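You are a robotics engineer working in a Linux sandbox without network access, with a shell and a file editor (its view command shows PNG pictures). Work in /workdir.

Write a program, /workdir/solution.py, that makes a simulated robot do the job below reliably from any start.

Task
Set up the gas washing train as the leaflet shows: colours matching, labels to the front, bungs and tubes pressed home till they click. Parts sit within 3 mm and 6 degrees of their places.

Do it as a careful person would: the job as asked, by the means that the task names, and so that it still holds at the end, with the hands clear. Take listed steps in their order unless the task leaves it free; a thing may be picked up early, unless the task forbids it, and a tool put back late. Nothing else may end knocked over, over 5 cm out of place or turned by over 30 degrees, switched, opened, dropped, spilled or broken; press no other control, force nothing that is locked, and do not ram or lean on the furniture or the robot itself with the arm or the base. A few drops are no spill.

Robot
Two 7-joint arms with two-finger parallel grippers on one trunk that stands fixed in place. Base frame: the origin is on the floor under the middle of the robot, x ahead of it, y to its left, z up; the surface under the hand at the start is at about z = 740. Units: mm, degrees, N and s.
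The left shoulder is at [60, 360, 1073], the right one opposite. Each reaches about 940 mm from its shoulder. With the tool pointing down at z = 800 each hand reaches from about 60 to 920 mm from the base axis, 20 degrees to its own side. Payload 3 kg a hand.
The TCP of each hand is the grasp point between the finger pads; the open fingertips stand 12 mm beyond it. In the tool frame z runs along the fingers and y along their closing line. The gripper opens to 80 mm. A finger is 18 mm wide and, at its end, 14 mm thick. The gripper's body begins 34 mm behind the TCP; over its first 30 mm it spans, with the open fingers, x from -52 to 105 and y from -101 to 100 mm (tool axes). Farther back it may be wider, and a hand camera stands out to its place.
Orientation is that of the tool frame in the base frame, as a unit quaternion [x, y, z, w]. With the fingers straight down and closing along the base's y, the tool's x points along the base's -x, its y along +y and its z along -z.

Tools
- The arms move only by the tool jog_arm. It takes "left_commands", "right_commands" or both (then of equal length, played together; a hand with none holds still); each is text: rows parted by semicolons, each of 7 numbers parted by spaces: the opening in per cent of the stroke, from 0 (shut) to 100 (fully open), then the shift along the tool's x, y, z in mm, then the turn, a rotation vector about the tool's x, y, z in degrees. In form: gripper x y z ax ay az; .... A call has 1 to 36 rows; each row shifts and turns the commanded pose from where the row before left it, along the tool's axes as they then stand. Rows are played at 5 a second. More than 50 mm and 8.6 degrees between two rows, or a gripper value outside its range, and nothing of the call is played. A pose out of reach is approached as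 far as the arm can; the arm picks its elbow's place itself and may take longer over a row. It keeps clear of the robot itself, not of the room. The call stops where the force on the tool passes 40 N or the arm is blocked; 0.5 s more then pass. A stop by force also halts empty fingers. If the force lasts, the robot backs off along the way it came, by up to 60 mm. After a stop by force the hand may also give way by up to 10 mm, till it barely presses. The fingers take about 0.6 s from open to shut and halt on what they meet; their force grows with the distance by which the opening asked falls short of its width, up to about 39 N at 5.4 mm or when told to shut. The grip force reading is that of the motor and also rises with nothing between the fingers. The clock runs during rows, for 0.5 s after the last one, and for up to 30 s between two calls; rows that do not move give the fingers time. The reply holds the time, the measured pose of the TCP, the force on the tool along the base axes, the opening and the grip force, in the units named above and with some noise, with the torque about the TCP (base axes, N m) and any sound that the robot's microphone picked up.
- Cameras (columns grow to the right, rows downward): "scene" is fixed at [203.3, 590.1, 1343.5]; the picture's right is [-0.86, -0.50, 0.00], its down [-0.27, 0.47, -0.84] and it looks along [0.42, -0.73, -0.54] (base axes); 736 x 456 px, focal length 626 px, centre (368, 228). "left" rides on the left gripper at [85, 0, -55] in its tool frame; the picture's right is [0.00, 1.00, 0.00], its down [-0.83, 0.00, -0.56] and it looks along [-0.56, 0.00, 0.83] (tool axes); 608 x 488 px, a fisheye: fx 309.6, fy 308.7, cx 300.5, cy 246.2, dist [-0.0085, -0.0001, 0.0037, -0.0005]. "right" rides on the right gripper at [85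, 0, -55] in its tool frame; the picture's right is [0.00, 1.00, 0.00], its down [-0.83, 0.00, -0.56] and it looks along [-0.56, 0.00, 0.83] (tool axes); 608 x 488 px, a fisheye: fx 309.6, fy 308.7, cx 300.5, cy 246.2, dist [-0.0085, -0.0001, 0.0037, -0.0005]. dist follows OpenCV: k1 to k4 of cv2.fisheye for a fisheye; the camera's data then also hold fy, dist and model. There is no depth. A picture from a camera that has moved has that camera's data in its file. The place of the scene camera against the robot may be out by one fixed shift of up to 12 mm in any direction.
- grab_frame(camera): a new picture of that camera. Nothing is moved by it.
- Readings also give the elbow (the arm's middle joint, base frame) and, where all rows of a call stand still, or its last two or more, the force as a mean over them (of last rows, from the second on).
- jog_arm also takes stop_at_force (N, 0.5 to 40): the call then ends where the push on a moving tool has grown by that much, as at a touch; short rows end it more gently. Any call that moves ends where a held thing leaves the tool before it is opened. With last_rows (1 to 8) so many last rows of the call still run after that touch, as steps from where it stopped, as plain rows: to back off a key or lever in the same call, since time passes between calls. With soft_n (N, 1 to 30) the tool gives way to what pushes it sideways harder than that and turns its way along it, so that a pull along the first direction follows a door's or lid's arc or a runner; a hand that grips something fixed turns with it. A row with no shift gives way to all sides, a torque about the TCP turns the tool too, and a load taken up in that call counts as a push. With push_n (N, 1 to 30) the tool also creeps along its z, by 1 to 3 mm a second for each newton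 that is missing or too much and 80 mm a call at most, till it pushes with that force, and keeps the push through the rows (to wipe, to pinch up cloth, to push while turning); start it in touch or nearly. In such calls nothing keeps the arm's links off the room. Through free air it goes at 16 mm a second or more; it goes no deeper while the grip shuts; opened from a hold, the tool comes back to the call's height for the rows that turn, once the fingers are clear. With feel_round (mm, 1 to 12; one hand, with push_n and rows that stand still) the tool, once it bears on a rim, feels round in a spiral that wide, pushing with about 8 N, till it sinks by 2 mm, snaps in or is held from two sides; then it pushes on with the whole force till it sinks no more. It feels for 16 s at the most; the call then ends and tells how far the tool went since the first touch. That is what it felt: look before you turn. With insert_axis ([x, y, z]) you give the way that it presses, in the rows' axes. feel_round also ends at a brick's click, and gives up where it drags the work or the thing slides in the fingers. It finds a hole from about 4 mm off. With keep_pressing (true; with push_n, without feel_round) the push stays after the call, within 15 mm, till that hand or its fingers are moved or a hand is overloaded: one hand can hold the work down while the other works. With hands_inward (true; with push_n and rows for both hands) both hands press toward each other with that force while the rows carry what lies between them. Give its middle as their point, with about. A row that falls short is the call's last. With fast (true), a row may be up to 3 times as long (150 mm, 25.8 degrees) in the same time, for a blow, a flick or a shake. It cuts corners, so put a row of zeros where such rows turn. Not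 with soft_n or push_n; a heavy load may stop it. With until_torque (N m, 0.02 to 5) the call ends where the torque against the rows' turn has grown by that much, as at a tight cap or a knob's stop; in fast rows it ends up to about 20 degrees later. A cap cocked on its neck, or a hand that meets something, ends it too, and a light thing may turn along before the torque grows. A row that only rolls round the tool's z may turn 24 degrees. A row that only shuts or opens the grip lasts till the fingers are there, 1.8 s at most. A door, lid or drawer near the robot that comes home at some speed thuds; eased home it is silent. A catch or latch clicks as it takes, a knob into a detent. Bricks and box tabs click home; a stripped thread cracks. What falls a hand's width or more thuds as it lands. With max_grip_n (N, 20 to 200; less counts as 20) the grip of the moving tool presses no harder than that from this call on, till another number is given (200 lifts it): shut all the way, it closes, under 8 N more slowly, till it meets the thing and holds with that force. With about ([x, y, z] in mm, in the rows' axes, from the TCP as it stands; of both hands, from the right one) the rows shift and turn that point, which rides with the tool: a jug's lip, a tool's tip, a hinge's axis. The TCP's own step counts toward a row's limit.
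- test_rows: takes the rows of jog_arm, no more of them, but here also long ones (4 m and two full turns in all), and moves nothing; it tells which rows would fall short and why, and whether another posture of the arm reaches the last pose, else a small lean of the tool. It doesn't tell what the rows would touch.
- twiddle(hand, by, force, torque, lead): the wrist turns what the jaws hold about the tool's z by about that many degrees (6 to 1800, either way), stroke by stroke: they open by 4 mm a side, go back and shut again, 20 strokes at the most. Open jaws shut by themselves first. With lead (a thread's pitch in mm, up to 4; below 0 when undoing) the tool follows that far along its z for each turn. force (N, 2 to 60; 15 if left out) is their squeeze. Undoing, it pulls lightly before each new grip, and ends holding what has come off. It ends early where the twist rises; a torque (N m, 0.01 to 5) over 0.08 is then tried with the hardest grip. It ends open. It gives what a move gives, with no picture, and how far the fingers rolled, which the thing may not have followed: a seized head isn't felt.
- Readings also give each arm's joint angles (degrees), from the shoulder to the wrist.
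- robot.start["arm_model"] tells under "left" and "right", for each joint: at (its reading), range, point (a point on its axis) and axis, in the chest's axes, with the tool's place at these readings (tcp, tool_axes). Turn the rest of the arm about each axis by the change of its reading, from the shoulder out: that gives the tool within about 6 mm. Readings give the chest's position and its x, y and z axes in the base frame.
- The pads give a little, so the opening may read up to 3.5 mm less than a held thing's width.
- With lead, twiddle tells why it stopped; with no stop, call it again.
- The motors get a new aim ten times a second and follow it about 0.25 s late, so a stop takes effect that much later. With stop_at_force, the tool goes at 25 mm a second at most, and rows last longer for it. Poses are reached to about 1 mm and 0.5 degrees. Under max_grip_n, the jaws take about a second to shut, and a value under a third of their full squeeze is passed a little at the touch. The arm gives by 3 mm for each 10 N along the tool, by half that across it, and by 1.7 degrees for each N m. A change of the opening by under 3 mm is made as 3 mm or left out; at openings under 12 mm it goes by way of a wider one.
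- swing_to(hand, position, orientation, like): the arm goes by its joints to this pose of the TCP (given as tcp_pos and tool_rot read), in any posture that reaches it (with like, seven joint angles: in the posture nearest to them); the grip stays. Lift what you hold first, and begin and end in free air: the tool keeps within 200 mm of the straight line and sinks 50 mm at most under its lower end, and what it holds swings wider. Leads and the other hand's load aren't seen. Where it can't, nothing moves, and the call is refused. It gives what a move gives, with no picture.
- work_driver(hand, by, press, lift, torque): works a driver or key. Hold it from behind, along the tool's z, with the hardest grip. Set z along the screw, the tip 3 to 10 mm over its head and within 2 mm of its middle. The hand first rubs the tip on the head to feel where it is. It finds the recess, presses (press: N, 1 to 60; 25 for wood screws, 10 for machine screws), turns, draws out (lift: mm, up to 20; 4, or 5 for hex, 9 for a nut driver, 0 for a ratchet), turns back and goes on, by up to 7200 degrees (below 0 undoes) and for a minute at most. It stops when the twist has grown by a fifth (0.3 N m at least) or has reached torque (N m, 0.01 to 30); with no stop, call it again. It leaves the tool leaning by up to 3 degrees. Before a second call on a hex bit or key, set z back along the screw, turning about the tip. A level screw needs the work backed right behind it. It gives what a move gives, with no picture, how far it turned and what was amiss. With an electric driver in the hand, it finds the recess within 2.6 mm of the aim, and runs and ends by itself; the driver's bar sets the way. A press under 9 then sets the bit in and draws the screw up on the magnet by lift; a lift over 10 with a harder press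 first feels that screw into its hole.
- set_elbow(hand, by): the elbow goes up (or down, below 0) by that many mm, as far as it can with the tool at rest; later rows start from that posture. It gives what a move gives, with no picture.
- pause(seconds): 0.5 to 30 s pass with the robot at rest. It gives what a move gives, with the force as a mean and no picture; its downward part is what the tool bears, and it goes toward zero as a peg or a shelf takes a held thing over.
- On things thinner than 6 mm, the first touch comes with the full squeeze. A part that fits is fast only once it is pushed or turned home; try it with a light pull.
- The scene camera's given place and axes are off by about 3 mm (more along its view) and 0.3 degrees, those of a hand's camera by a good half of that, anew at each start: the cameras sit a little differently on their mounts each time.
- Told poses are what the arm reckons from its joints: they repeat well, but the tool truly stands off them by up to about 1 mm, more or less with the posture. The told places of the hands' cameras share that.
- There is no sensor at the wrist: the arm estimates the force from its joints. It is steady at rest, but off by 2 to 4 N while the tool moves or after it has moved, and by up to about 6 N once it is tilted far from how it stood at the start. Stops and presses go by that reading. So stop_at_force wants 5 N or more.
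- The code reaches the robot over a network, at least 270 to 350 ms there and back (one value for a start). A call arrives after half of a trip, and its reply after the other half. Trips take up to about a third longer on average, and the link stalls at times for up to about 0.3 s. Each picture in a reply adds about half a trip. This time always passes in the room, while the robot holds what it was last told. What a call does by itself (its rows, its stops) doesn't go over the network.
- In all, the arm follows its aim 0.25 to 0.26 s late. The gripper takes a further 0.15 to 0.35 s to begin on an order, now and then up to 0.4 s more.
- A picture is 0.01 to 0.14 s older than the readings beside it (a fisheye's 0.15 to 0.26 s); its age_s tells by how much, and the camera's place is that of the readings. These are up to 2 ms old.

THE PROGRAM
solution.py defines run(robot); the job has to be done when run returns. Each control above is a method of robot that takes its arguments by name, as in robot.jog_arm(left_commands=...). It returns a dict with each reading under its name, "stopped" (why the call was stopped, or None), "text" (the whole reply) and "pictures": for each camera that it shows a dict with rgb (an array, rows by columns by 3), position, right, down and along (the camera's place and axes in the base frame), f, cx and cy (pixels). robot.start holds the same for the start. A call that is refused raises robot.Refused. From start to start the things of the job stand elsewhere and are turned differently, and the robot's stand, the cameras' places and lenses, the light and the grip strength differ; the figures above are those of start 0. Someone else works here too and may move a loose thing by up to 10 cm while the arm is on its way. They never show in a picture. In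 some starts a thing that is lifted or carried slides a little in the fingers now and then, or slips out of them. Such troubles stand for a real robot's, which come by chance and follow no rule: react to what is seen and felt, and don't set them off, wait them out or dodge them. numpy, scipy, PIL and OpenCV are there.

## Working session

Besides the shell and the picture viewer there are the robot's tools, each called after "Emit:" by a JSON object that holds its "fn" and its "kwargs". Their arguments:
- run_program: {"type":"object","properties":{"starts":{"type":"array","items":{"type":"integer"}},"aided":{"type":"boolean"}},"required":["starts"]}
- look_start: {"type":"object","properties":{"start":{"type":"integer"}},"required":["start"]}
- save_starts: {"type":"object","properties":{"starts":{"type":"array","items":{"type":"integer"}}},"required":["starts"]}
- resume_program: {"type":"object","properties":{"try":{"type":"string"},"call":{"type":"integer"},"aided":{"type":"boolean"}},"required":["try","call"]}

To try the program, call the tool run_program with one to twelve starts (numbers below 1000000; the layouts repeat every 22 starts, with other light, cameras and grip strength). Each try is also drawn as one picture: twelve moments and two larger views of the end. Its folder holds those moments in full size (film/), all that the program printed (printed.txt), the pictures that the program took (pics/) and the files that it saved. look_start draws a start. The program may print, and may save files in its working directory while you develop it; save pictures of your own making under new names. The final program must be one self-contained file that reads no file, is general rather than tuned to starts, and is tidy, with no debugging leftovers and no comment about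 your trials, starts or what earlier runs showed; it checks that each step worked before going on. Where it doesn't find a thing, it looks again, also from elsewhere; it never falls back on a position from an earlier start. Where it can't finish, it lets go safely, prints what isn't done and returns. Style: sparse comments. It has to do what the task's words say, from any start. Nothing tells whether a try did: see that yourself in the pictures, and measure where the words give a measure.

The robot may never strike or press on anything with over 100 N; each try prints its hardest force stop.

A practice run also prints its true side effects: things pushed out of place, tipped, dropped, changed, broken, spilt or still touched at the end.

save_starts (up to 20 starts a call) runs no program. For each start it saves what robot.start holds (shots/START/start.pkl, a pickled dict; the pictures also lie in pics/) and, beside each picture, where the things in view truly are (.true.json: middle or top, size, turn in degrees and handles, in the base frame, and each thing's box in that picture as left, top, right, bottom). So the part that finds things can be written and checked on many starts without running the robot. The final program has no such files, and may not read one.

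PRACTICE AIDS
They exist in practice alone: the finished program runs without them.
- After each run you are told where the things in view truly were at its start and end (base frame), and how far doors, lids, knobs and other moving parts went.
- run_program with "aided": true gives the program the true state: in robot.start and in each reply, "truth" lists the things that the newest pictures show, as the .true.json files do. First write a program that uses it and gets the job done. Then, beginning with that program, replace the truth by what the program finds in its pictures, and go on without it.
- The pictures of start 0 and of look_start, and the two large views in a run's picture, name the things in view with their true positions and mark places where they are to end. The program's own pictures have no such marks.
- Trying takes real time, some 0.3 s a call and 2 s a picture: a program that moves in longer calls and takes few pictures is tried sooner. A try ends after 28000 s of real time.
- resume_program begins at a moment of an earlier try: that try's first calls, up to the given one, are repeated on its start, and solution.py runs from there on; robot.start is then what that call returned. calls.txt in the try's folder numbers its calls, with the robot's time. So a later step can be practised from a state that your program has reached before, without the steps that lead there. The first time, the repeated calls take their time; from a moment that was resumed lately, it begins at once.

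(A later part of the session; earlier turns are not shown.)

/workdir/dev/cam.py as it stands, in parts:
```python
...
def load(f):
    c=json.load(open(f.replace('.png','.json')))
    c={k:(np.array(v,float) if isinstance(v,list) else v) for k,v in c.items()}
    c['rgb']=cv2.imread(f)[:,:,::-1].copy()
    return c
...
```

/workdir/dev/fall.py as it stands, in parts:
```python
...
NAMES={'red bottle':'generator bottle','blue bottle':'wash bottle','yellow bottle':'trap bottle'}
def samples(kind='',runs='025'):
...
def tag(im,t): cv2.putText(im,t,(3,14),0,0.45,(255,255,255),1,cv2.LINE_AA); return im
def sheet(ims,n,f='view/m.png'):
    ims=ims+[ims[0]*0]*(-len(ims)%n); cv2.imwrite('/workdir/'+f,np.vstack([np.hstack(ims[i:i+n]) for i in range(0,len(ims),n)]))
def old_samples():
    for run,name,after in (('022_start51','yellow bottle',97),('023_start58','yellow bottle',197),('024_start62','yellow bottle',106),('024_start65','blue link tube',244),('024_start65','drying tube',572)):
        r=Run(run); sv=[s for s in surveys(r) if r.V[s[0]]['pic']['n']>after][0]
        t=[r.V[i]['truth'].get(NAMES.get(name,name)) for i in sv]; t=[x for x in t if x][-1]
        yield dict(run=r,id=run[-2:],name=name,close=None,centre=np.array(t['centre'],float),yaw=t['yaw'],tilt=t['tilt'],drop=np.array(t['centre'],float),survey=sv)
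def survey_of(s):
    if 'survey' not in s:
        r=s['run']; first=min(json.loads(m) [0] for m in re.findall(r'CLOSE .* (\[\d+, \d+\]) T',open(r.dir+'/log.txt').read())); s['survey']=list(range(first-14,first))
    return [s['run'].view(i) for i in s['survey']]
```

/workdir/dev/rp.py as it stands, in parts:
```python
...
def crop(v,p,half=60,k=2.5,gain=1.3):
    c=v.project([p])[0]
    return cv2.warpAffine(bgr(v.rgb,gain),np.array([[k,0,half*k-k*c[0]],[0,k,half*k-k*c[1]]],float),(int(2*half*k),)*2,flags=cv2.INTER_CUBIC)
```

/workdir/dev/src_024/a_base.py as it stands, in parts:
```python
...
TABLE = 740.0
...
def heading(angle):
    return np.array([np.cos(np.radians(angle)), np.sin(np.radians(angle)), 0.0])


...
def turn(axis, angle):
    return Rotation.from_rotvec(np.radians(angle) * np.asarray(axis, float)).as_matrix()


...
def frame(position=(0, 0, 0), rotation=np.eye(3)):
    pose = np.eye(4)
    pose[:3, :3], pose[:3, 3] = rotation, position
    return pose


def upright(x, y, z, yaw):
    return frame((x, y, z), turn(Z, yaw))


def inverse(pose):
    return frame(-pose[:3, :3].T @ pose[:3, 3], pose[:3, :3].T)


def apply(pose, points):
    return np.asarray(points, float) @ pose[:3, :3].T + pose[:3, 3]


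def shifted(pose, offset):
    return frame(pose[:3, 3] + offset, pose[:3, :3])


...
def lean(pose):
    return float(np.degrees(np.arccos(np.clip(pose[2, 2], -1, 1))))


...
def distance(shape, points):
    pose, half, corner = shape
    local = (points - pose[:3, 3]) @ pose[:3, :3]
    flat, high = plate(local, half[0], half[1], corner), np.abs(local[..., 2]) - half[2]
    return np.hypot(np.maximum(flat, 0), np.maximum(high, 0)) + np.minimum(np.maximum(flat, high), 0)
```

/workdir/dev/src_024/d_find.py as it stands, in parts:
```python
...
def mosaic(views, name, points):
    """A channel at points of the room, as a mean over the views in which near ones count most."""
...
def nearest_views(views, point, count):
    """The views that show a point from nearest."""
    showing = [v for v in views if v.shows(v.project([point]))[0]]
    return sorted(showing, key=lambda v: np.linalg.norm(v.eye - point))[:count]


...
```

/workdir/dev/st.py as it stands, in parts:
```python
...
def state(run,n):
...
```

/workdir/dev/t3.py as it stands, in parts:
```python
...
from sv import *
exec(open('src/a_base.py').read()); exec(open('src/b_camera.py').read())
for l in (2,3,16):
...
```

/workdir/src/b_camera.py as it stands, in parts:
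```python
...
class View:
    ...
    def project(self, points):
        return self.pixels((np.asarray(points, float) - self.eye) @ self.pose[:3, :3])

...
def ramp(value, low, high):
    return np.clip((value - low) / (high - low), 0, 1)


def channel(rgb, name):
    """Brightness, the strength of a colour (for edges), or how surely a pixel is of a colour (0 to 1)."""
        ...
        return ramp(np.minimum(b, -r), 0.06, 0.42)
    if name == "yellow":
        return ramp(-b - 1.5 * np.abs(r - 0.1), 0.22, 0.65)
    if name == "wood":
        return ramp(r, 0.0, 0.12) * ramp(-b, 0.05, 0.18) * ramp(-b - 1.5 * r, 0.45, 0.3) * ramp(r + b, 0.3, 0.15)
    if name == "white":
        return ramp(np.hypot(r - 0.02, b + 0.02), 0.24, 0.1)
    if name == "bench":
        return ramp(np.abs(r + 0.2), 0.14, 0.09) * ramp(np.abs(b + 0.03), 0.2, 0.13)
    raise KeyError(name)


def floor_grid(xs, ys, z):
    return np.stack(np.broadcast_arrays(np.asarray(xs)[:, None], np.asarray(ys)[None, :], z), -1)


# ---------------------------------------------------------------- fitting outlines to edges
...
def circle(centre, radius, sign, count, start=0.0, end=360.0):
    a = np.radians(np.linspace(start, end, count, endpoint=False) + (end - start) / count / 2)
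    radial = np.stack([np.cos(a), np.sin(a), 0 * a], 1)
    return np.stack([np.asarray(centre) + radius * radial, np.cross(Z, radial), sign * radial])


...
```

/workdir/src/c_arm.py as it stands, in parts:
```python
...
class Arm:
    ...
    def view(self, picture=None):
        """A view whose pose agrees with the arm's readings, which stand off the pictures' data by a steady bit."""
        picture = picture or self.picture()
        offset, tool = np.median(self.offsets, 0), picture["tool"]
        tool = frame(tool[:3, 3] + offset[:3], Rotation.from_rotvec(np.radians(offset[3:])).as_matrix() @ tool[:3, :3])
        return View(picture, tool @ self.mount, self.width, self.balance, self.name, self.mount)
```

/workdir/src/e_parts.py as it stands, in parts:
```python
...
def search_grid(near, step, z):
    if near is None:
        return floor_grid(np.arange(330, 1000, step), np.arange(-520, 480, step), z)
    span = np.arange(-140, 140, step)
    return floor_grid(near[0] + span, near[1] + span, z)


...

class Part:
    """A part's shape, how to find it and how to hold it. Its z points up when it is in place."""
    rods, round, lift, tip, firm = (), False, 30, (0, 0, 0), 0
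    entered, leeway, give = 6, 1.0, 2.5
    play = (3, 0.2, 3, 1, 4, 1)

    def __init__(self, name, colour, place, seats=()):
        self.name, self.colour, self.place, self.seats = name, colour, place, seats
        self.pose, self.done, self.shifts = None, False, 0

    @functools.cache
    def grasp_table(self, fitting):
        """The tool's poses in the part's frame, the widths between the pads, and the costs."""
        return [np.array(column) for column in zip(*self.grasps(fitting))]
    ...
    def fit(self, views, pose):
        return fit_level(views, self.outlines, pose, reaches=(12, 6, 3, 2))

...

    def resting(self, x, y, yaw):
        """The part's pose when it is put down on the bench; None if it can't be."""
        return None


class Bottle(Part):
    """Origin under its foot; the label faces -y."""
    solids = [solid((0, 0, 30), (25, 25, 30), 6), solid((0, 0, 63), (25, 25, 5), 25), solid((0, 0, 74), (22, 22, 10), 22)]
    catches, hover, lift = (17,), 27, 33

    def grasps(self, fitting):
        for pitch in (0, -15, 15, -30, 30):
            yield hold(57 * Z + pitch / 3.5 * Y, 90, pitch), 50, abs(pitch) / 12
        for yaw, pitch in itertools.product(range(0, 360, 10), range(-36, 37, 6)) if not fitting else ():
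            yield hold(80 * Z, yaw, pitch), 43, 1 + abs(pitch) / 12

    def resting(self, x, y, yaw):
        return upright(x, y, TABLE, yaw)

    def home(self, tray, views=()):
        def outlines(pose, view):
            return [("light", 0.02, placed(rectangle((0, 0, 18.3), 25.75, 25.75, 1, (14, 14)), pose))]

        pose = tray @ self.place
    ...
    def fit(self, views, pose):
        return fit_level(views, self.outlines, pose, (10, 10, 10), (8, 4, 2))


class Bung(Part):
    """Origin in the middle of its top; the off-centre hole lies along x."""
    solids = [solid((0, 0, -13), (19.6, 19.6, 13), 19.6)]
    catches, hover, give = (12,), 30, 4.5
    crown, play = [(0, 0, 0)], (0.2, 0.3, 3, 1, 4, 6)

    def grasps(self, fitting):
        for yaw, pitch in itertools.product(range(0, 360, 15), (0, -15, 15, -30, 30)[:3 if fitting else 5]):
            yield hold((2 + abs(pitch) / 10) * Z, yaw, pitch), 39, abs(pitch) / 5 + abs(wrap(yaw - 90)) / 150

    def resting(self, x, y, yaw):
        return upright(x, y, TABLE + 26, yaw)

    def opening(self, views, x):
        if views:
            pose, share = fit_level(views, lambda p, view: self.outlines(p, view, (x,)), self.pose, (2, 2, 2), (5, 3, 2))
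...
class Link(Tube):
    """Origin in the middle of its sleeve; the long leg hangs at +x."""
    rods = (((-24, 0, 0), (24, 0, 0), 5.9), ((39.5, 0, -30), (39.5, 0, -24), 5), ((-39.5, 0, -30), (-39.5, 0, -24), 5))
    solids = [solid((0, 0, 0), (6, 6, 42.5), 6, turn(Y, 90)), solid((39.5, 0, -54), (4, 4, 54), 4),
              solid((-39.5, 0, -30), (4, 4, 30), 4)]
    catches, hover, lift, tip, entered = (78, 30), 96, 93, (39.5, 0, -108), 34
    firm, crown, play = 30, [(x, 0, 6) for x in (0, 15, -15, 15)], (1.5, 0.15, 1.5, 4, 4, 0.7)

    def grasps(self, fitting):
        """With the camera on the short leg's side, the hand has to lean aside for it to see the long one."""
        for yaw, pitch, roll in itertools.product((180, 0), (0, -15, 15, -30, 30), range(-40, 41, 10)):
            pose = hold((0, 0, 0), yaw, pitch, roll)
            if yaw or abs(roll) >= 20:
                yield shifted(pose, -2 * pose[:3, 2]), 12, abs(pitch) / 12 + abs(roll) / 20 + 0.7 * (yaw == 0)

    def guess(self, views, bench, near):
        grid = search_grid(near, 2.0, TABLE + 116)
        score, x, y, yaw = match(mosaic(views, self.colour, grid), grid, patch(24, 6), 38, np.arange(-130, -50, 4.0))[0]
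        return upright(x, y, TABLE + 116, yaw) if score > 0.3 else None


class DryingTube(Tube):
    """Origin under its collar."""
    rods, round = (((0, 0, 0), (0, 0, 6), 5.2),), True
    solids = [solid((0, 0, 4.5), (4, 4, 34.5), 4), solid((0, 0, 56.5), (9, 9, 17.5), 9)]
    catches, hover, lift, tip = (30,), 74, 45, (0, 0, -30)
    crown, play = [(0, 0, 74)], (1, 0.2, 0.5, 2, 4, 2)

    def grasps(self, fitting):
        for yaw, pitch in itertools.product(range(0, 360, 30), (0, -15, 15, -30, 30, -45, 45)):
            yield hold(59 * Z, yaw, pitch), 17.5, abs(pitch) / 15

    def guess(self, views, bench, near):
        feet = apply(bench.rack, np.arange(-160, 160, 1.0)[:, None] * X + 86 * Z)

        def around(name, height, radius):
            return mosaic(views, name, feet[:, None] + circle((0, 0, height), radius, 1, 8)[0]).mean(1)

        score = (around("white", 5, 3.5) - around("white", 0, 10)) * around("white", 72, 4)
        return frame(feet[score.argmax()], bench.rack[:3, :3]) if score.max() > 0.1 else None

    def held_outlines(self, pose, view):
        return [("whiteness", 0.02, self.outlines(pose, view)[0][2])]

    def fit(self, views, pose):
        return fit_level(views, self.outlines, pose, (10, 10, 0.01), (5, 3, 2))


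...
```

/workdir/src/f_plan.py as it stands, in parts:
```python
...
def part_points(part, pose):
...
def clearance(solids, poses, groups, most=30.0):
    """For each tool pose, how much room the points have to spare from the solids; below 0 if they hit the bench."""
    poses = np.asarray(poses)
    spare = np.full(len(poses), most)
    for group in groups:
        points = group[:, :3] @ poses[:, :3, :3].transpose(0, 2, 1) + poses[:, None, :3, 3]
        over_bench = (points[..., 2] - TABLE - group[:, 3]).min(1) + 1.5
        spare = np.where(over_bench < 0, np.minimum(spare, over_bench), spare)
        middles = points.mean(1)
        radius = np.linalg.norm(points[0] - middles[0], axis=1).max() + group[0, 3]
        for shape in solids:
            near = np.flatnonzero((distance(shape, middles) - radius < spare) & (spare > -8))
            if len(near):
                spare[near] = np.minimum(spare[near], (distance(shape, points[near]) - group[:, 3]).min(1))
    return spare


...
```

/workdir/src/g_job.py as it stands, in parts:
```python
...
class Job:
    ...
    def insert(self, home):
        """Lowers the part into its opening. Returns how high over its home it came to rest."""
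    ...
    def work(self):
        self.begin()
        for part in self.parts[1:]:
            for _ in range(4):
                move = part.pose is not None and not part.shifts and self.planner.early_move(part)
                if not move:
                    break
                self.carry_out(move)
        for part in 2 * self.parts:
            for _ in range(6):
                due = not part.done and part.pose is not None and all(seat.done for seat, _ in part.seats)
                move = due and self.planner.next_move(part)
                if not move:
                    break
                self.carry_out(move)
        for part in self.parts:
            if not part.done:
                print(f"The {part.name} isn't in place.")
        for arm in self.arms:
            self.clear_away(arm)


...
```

View /workdir/view/m.png

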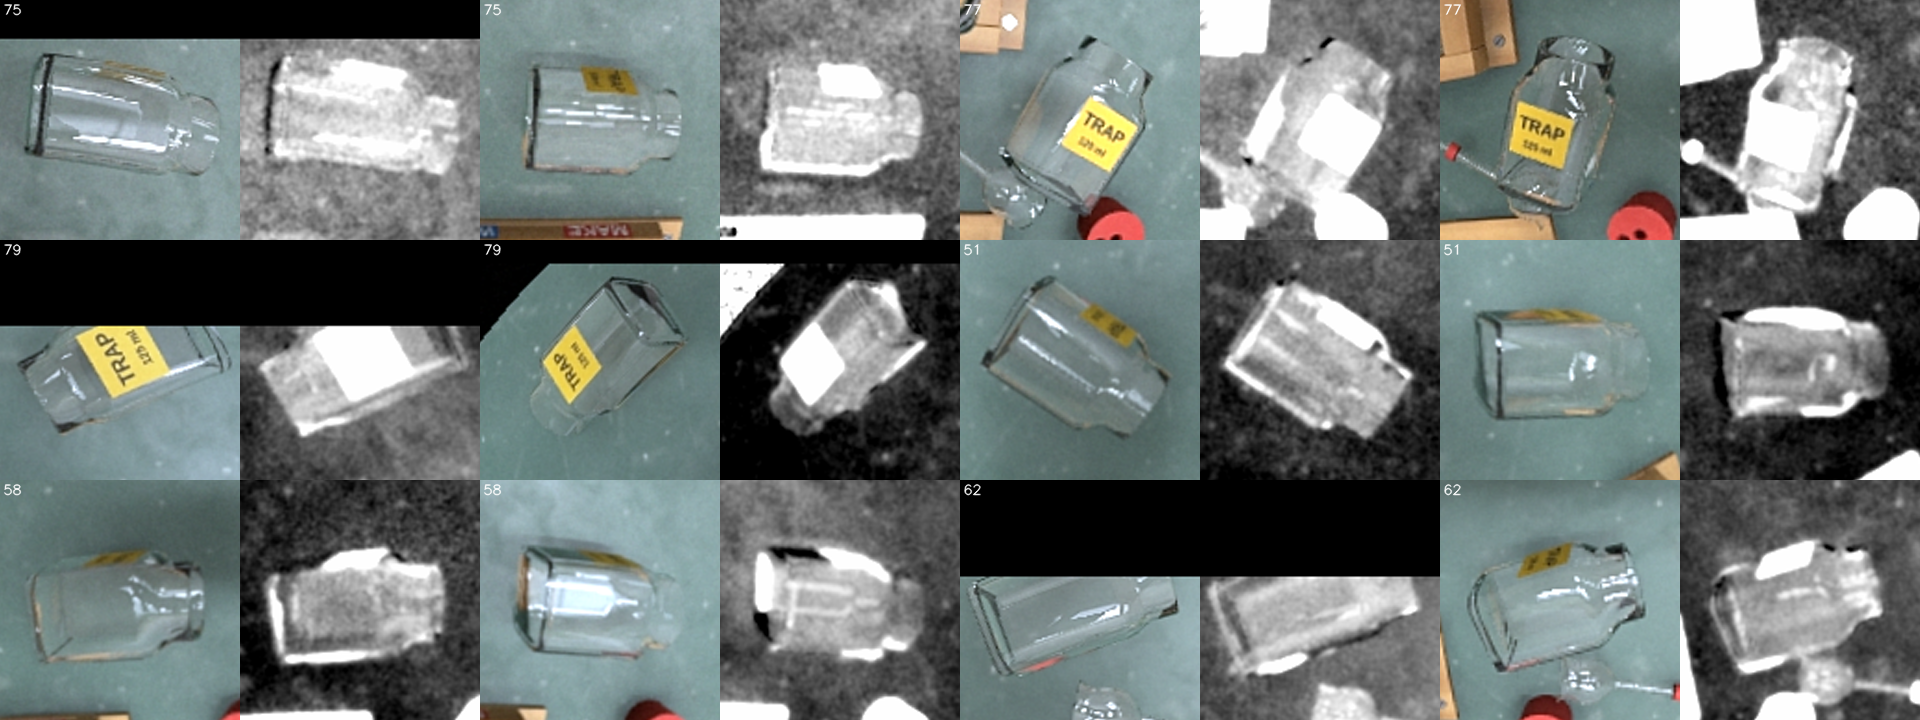

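```bash
cd /workdir && export OMP_NUM_THREADS=1 OPENBLAS_NUM_THREADS=1; python3 - <<'E'
def sub(f,a,b,n=1):
    s=open(f).read(); assert s.count(a)>=1,(f,a); open(f,'w').write(s.replace(a,b) if n==0 else s.replace(a,b,n))
sub('src/b_camera.py','''        return ramp(np.abs(r + 0.2), 0.14, 0.09) * ramp(np.abs(b + 0.03), 0.2, 0.13)
    raise KeyError(name)
''','''        return ramp(np.abs(r + 0.2), 0.14, 0.09) * ramp(np.abs(b + 0.03), 0.2, 0.13)
    bench = channel(rgb, "bench") > 0.5
    if name == "foreign":
        return ramp(np.hypot(r - np.median(r[bench]), 0.3 * (b - np.median(b[bench]))), 0.015, 0.085)
    if name == "pale":
        return channel(rgb, "white") * ramp(blue - np.median(blue[bench]), -0.1, 0.35)
    raise KeyError(name)
''')
f='src/e_parts.py'
sub(f,'''class Part:
''','''def rings(*levels, count=8):
    """Points round the z axis, for each (height, radius)."""
    return np.array([radius * heading(a) + z * Z for z, radius in levels for a in np.arange(count) * 360 / count])


def lattice(xs, ys, zs):
    return np.array(list(itertools.product(xs, ys, zs)), float)


class Part:
''')
sub(f,'''    def resting(self, x, y, yaw):
        """The part's pose when it is put down on the bench; None if it can't be."""''','''    def likeness(self, views, poses):
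        """How well the views show the part's marks at each of these poses."""
        return sum(weight * mosaic(views, name or self.colour, carried(poses, points)).mean(1)
                   for name, weight, points in self.marks)

    def unrest(self, poses, solids):
        """A cost for floating over what is there or sinking into it, and a small one for lying high."""
        points = np.vstack(part_points(self, np.eye(4)))
        world = carried(poses, points[:, :3])
        gaps = np.min([distance(shape, world) for shape in solids] + [world[..., 2] - TABLE], 0) - points[:, 3] + 1.5
        return 0.03 * np.maximum(np.abs(gaps.min(1)) - 1, 0) + 0.004 * np.minimum(world[..., 2].mean(1) - TABLE, 35)

    def tumble(self, views, solids, poses, spreads):
        """Improves poses by chance steps of these sizes, dropping the worse ones. Returns the best and its score."""
        random, about = np.random.default_rng(0), frame(self.anchor)
        middle = apply(poses[0], self.anchor)
        solids = [shape for shape in solids if distance(shape, middle) < 130]
        for spread in spreads:
            steps = random.normal(size=(900 // len(poses), len(poses), 6)) * spread * (1, 1, 1, 2.5, 2.5, 2.5)
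            steps *= random.random(steps.shape) < 0.6
            steps[0] = 0
            moves = frames(steps[..., :3].reshape(-1, 3), Rotation.from_rotvec(np.radians(steps[..., 3:].reshape(-1, 3))))
            tries = (poses @ about @ moves.reshape(len(steps), -1, 4, 4) @ inverse(about)).reshape(-1, 4, 4)
            scores = (self.likeness(views, tries) - self.unrest(tries, solids)).reshape(len(steps), -1)
            order = np.argsort(-scores.max(0))[:max(2 * len(poses) // 3, 2)]
            poses = tries.reshape(len(steps), -1, 4, 4)[scores.argmax(0)[order], order]
        return poses[0], scores.max()

    def find_fallen(self, views, solids):
        """The likeliest pose of the part however it may lie, and its score."""
        grids = [search_grid(None, 4.0, TABLE + z) for z in range(6, 130, 12)]
        cells = np.array([cv2.blur(mosaic(views, self.marks[0][0] or self.colour, grid), (3, 3)) for grid in grids]).ravel()
        spots, cells = np.reshape(grids, (-1, 3))[cells > 0.2], cells[cells > 0.2]
        cells[np.min([distance(shape, spots) for shape in solids], 0) < 0] = 0
        best = None, 0.0
        for _ in range(4):
            if not cells.any():
                break
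            away = np.linalg.norm(spots - spots[cells.argmax()], axis=1)
            seeds = np.resize(spots[(away < 20) & (cells > 0.85 * cells.max())], (3000, 3))
            near, cells = nearest_views(views, seeds.mean(0), 5), cells * (away > 45)
            poses = frames(seeds, Rotation.random(len(seeds), 0)) @ frame(-self.anchor)
            poses = poses[np.argsort(self.unrest(poses, []) / 3 - self.likeness(near, poses))[:60]]
            found = self.tumble(near, solids, poses, (6, 5, 4, 3, 2.5, 2, 1.5))[0]
            best = max(best, self.refit_fallen(near, solids, found), key=lambda fit: fit[1])
        return best

    def refit_fallen(self, views, solids, pose):
        twins = [pose @ frame(self.anchor, turn(axis, angle)) @ frame(-self.anchor) for axis, angle in ((X, 0),) + self.twins]
        fits = [self.tumble(views, solids, np.array([twin] * 2), (3, 2, 1.2, 0.8, 0.5)) for twin in twins]
        return max(fits, key=lambda fit: fit[1])

    def resting(self, x, y, yaw):
        """The part's pose when it is put down on the bench; None if it can't be."""''')
sub(f,'''    catches, hover, lift = (17,), 27, 33
''','''    catches, hover, lift = (17,), 27, 33
    anchor, twins = np.array([0, -25, 43.0]), ((Y, 90), (Y, 180), (Y, 270))
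    marks = [("", 0.6, lattice((-13, 0, 13), (-25,), (32, 54))), ("", 0.2, lattice((-13, 13), (-25,), (38, 48))),
             ("", -0.5, np.vstack([lattice((-20, 20), (-25,), (33, 43, 53)), lattice((-11, 0, 11), (-25,), (25, 61))])),
             ("foreign", 0.8, np.vstack([lattice((-21, 21), (-21, 21), (3, 20, 40, 57)), rings((81, 18))])),
             ("foreign", -0.8, np.vstack([lattice((-27, 27), (-27, 27), (-3, 20, 40, 66, 76)), rings((88, 20))])),
             ("dark", 0.3, rings((81, 19), count=12))]
''')
sub(f,'''    crown, play = [(0, 0, 0)], (0.2, 0.3, 3, 1, 4, 6)
''','''    crown, play = [(0, 0, 0)], (0.2, 0.3, 3, 1, 4, 6)
    anchor, twins = -13 * Z, ((X, 180), (X, 90), (X, -90), (Y, 90), (Y, -90))
    marks = [("", 2, rings((-1, 18.2), (-25, 15.6), count=16)), ("", -2, rings((1.5, 21.5), (-27.5, 18.4), count=16))]
''')
sub(f,'''    firm, crown, play = 30, [(x, 0, 6) for x in (0, 15, -15, 15)], (1.5, 0.15, 1.5, 4, 4, 0.7)
''','''    firm, crown, play = 30, [(x, 0, 6) for x in (0, 15, -15, 15)], (1.5, 0.15, 1.5, 4, 4, 0.7)
    anchor, twins = 0 * Z, ((Z, 180),)
    marks = [("", 0.6, rings((-21, 3), (0, 3), (21, 3), count=4) @ turn(Y, 90)),
             ("", -0.5, rings((-28, 3), (-18, 9), (0, 9), (18, 9), (28, 3), count=4) @ turn(Y, 90)),
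             ("", 0.5, lattice((-42.5, -36.5, 36.5, 42.5), (0,), (-28.5, -25.5))),
             ("glint", 0.4, lattice((39.5,), (0,), range(-102, -40, 6))),
             ("glint", -0.4, lattice((32, 47), (0,), range(-102, -40, 12)))]
''')
sub(f,'''    crown, play = [(0, 0, 74)], (1, 0.2, 0.5, 2, 4, 2)
''','''    crown, play = [(0, 0, 74)], (1, 0.2, 0.5, 2, 4, 2)
    anchor, twins = 57 * Z, ((X, 180),)
    marks = [("pale", 0.9, rings((44, 5), (57, 5), (71, 5), count=6)), ("pale", 0.3, rings((3, 3), count=4)),
             ("pale", -0.9, rings((3, 10), (22, 8), (44, 13), (57, 13), (71, 13), (79, 5), count=6)),
             ("glint", 0.3, lattice((0,), (0,), range(-26, 36, 5))), ("glint", -0.3, rings((-20, 8), (-8, 8), (20, 8), count=4))]
''')
sub('src/a_base.py','''def upright(''','''def frames(positions, rotations):
    poses = np.tile(np.eye(4), (len(positions), 1, 1))
    poses[:, :3, :3], poses[:, :3, 3] = rotations.as_matrix(), positions
    return poses


def upright(''')
sub('src/a_base.py','''def shifted(''','''def carried(poses, points):
    """The points at each of the poses."""
    return points @ poses[:, :3, :3].transpose(0, 2, 1) + poses[:, None, :3, 3]


def shifted(''')
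sub('src/f_plan.py','group[:, :3] @ poses[:, :3, :3].transpose(0, 2, 1) + poses[:, None, :3, 3]','carried(poses, group[:, :3])')
E
cat >> dev/fall.py <<'E'
def scene(s):
    """bench solids and the other parts (from the truth where they stand upright)"""
    r=s['run']; vs=survey_of(s); S=pickle.load(open(r.dir+'/states.pkl','rb')); n0=r.V[s['survey'][0]]['pic']['n']
    P=state(r.dir.split('/')[-1],max(n for n in S if n<n0)); T={}
    for v in vs: T.update(v.truth)
    part=[p for p in P.parts if p.name==s['name']][0]; part.pose=None
    for p in P.parts:
        t=T.get(NAMES.get(p.name,p.name))
        if p is part or t is None or isinstance(p,Funnel): continue
        c=np.array(t['centre'],float)
        p.pose=None if t['tilt']>10 else upright(*(c+{Bottle:-42,Bung:13,Link:51,DryingTube:-22}[type(p)]*Z),t['yaw'])
    return P,part,vs
MID={'Bottle':42*Z,'Bung':-13*Z,'Link':-51*Z,'DryingTube':22*Z}
def wire(v,part,pose,half,k):
    pts=np.vstack(part_points(part,pose))[:,:3]; c=apply(pose,MID[type(part).__name__]); im=crop(v,c,half,k); c=v.project([c])[0]
    for p in v.project(pts): cv2.circle(im,tuple(((p-c+half)*k*16).astype(int)),20,(255,0,255),-1,cv2.LINE_AA,4)
    return im
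E
cat > dev/t40.py <<'E'
import sys,time; sys.path.insert(0,'/workdir/dev')
from fall import *
np.set_printoptions(precision=1,suppress=True,linewidth=150)
ims=[]
for kind in sys.argv[1:]:
  for s in list(samples(kind))+[s for s in old_samples() if kind in s['name']]:
    if s['tilt']==0 and kind=='bottle' and s['centre'][2]<790 and s['id'] not in ('68','77'): continue
    P,part,vs=scene(s); t=time.time(); solids=P.solids(None,part)
    pose,score=part.find_fallen(vs,solids); t=time.time()-t
    if pose is None: print(s['id'],s['name'],'NONE'); continue
    m=MID[type(part).__name__]; o=f"{s['id']} {s['name'][:8]:8s} l{s['tilt']:<4.0f} {score:.2f} d{np.linalg.norm(apply(pose,m)-s['centre']):<4.0f} l{lean(pose):<4.0f} {t:.0f}s"
    v=nearest_views(vs,s['centre'],1)[0]
    if s['close']:
        cl=[s['run'].view(i) for i in s['close']]; v=cl[0]; pose,score=part.refit_fallen(cl,solids,pose)
        o+=f" | {score:.2f} d{np.round(apply(pose,m)-s['centre'])} l{lean(pose):.0f}"
    print(o); half=120 if kind=='link' else 90; ims.append(tag(wire(v,part,pose,half,120/half),s['id']))
sheet(ims,7)
E
python3 dev/t40.py link drying
```

```text
69 blue lin l88   1.12 d1    l88   6s | 1.26 d[ 1. -2. -0.] l88
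69 yellow l l139  1.02 d1    l140  6s | 1.18 d[-1. -1.  1.] l140
70 blue lin l88   1.15 d2    l88   6s | 1.23 d[-1.  1.  3.] l91
70 yellow l l90   1.04 d2    l90   5s | 1.23 d[-1.  2. -0.] l90
71 blue lin l88   1.13 d1    l88   5s | 1.24 d[-0.  0.  1.] l88
73 blue lin l88   1.15 d2    l88   5s | 1.31 d[1. 0. 1.] l89
73 yellow l l150  0.67 d1    l145  6s | 1.22 d[ 0. -0.  1.] l149
76 blue lin l88   0.79 d1    l88   6s | 1.00 d[ 0. -1. -1.] l89
76 yellow l l88   0.92 d1    l89   4s | 1.20 d[ 0. -0.  1.] l90
78 blue lin l88   1.09 d1    l87   5s | 1.19 d[-0. -0.  1.] l87
78 yellow l l91   1.08 d1    l92   6s | 1.20 d[0. 0. 1.] l91
65 blue lin l145  0.76 d1    l144  6s
69 drying t l90   0.52 d310  l150  7s | 0.11 d[ 215. -104.  101.] l27
70 drying t l90   0.49 d316  l157  6s | 0.11 d[ 194. -159.  108.] l22
71 drying t l90   0.48 d203  l25   6s | 0.35 d[180.  60.  65.] l23
73 drying t l90   0.49 d265  l49   6s | 0.61 d[247.  -1.  56.] l70
76 drying t l92   0.46 d244  l169  7s | 0.28 d[171.  20.  84.] l24
78 drying t l90   0.56 d274  l48   7s | 0.64 d[253.  90.  29.] l61
65 drying t l96   0.54 d117  l49   4s
```

```bash
cd /workdir && export OMP_NUM_THREADS=1 OPENBLAS_NUM_THREADS=1; python3 - <<'E'
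def sub(f,a,b,n=1):
    s=open(f).read(); assert s.count(a)>=1,(f,a); open(f,'w').write(s.replace(a,b) if n==0 else s.replace(a,b,n))
f='src/e_parts.py'
sub(f,'''        cells = np.array([cv2.blur(mosaic(views, self.marks[0][0] or self.colour, grid), (3, 3)) for grid in grids]).ravel()
''','''        layers = [mosaic(views, self.marks[0][0] or self.colour, grid) for grid in grids]
        cells = np.ravel([cv2.blur(layer, (3, 3)) - cv2.blur(layer, (17, 17)) for layer in layers])
''')
sub(f,'''        for _ in range(4):
            if not cells.any():''','''        for _ in range(6):
            if not cells.any() or best[1] > 0.9:''')
E
python3 dev/t40.py drying bung bottle
```

```text
69 drying t l90   0.79 d514  l43   5s | -0.14 d[ 37. 507.  76.] l43
70 drying t l90   0.85 d2    l88   3s | 0.89 d[ 2. -1. -2.] l90
71 drying t l90   0.80 d485  l90   5s | 0.65 d[ 215. -436.   -2.] l85
73 drying t l90   0.78 d476  l43   4s | -0.14 d[ 54. 467.  79.] l43
76 drying t l92   0.80 d652  l43   4s | -0.14 d[-36. 646.  83.] l43
78 drying t l90   0.78 d5    l88   5s | 0.73 d[-0.  0.  5.] l89
65 drying t l96   0.76 d352  l44   4s
66 red bung l180  1.11 d1    l178  3s | 1.24 d[-0.  1.  2.] l178
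68 red bung l180  1.02 d2    l179  2s | 1.20 d[-2. -1.  0.] l179
68 blue bun l0    0.85 d2    l2    10s | 1.20 d[ 0. -1.  1.] l6
72 red bung l0    1.07 d1    l4    3s | 1.21 d[-1. -1.  1.] l4
72 yellow b l0    1.01 d2    l2    3s | 1.17 d[-1. -1.  1.] l7
75 red bung l0    1.16 d1    l2    3s | 1.23 d[-0. -1.  1.] l4
75 blue bun l142  0.68 d2    l138  10s | 0.92 d[-1. -0.  2.] l137
75 yellow b l0    0.97 d1    l4    2s | 1.20 d[-1.  0.  1.] l5
77 red bung l0    1.02 d2    l2    2s | 1.22 d[-0.  0.  1.] l4
77 blue bun l0    0.98 d1    l3    2s | 1.19 d[ 0. -0.  0.] l4
77 yellow b l180  0.97 d1    l175  4s | 1.21 d[-0. -0. -0.] l180
79 red bung l84   1.02 d1    l86   2s | 1.36 d[-1. -1.  2.] l84
79 blue bun l84   0.58 d13   l175  9s | 0.63 d[-5.  1. 18.] l16
79 yellow b l0    0.90 d1    l7    4s | 1.18 d[ 0. -1.  1.] l6
66 yellow b l0    0.61 d0    l1    14s | 1.12 d[-1. -2.  2.] l4
68 blue bot l0    0.59 d293  l83   18s | -0.07 d[272.  43.  67.] l30
68 yellow b l0    0.69 d1    l3    13s | 1.14 d[-2.  1.  1.] l3
72 blue bot l0    0.59 d294  l93   10s | 0.64 d[ -29. -284.  -12.] l101
75 yellow b l90   0.62 d316  l87   11s | 0.55 d[  94. -288.   26.] l79
77 blue bot l0    0.55 d256  l73   13s | 0.51 d[ 192. -145.    8.] l95
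77 yellow b l90   1.13 d1    l90   4s | 1.34 d[-0. -1.  0.] l92
79 yellow b l90   1.06 d1    l89   2s | 1.02 d[-2. -1.  2.] l87
51 yellow b l90   0.63 d486  l67   12s
58 yellow b l90   0.61 d356  l80   12s
62 yellow b l90   0.70 d0    l90   11s
```

```bash
cd /workdir && export OMP_NUM_THREADS=1 OPENBLAS_NUM_THREADS=1; python3 - <<'E'
def sub(f,a,b,n=1):
    s=open(f).read(); assert s.count(a)>=1,(f,a); open(f,'w').write(s.replace(a,b) if n==0 else s.replace(a,b,n))
f='src/e_parts.py'
s=open(f).read(); i=s.index('    def find_fallen('); j=s.index('    def refit_fallen(')
s=s[:i]+'''    def find_fallen(self, views, solids, last_seen):
        """The likeliest pose of the part however it may lie, and its score."""
        def doubt(points):
            return 0.001 * np.maximum(np.linalg.norm((points - last_seen)[..., :2], axis=-1) - 150, 0)

        grids = [search_grid(None, 4.0, TABLE + z) for z in self.depths]
        layers = [mosaic(views, self.marks[0][0] or self.colour, grid) for grid in grids]
        cells = np.ravel([cv2.blur(layer, (3, 3)) - cv2.blur(layer, (25, 25)) for layer in layers])
        spots, cells = np.reshape(grids, (-1, 3))[cells > 0.15], cells[cells > 0.15]
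        room = np.min([distance(shape, spots) for shape in solids], 0)
        cells *= (room > self.depths[0] - 5) * np.maximum(1 - 2 * doubt(spots), 0.1)
        best = None, 0.0
        for _ in range(6):
            if not cells.any() or best[1] > 0.9:
                break
            away = np.linalg.norm(spots - spots[cells.argmax()], axis=1)
            seeds = np.resize(spots[(away < 25) & (cells > 0.7 * cells.max())], (4000, 3))
            near, cells = nearest_views(views, seeds.mean(0), 5), cells * (away > 45)
            poses = frames(seeds, Rotation.random(len(seeds), 0)) @ frame(-self.anchor)
            poses = poses[np.argsort(self.unrest(poses, []) / 3 - self.likeness(near, poses))[:60]]
            pose, score = self.refit_fallen(near, solids, self.tumble(near, solids, poses, (6, 5, 4, 3, 2.5, 2, 1.5))[0])
            best = max(best, (pose, score - doubt(pose[:3, 3])), key=lambda fit: fit[1])
        return best

'''+s[j:]
open(f,'w').write(s)
sub(f,'''        twins = [pose @ frame(self.anchor, turn(axis, angle)) @ frame(-self.anchor) for axis, angle in ((X, 0),) + self.twins]
''','''        twins = [pose @ frame(self.anchor, twin) @ frame(-self.anchor) for twin in self.twins]
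''')
sub(f,'''    anchor, twins = np.array([0, -25, 43.0]), ((Y, 90), (Y, 180), (Y, 270))
    marks = [("", 0.6''','''    anchor, depths = 42 * Z, (25, 45)
    twins = [turn(X, flip) @ turn(Z, face) for flip in (0, 180) for face in range(0, 360, 90)]
    marks = [("foreign", 0.8, np.vstack([lattice((-21, 21), (-21, 21), (3, 20, 40, 57)), rings((81, 18))])),
             ("foreign", -0.8, np.vstack([lattice((-27, 27), (-27, 27), (-3, 20, 40, 66, 76)), rings((88, 20))])),
             ("", 0.6''')
sub(f,''' (25, 61))])),
             ("foreign", 0.8, np.vstack([lattice((-21, 21), (-21, 21), (3, 20, 40, 57)), rings((81, 18))])),
             ("foreign", -0.8, np.vstack([lattice((-27, 27), (-27, 27), (-3, 20, 40, 66, 76)), rings((88, 20))])),
''',''' (25, 61))])),
''')
sub(f,'anchor, twins = -13 * Z, ((X, 180), (X, 90), (X, -90), (Y, 90), (Y, -90))','anchor, twins = -13 * Z, [turn(X, a) for a in (0, 90, 180, 270)] + [turn(Y, 90), turn(Y, 270)]')
sub(f,'anchor, twins = 0 * Z, ((Z, 180),)','anchor, twins = 0 * Z, [np.eye(3), turn(Z, 180)]')
sub(f,'anchor, twins = 57 * Z, ((X, 180),)','anchor, twins = 57 * Z, [np.eye(3), turn(X, 180)]')
sub(f,'''    play = (3, 0.2, 3, 1, 4, 1)
''','''    play, depths = (3, 0.2, 3, 1, 4, 1), range(6, 130, 12)
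''')
sub('dev/t40.py','part.find_fallen(vs,solids)',"part.find_fallen(vs,solids,s['centre'] if s['drop'] is None else s['drop'])")
sub('dev/t40.py',"s['centre'][2]<790 and s['id'] not in ('68','77')","1")
sub('dev/t40.py','''{t:.0f}s"''','''{t:.0f}s r{0 if s['drop'] is None else np.linalg.norm((s['drop']-s['centre'])[:2]):.0f}"''')
E
python3 dev/t40.py drying bottle
```

```text
69 drying t l90   0.68 d1    l88   6s r193 | 0.88 d[-1. -0.  5.] l94
70 drying t l90   0.85 d2    l87   7s r69 | 0.90 d[ 2.  0. -4.] l86
71 drying t l90   0.76 d1    l88   6s r89 | 0.82 d[1. 1. 3.] l94
73 drying t l90   0.80 d1    l85   7s r107 | 0.74 d[ 2.  1. -0.] l86
76 drying t l92   0.71 d3    l89   6s r144 | 1.18 d[-0. -0.  3.] l89
78 drying t l90   0.77 d4    l89   6s r88 | 0.73 d[-0.  0.  5.] l89
65 drying t l96   0.77 d115  l81   6s r0
75 yellow b l90   0.65 d0    l91   15s r82 | 1.15 d[-1. -1.  1.] l88
77 yellow b l90   0.65 d13   l87   30s r89 | 1.29 d[-2.  2.  3.] l87
79 yellow b l90   0.97 d1    l89   2s r197 | 1.02 d[-2. -1.  2.] l87
51 yellow b l90   0.63 d2    l90   21s r0
58 yellow b l90   0.50 d2    l92   25s r0
62 yellow b l90   0.73 d0    l90   30s r0
```

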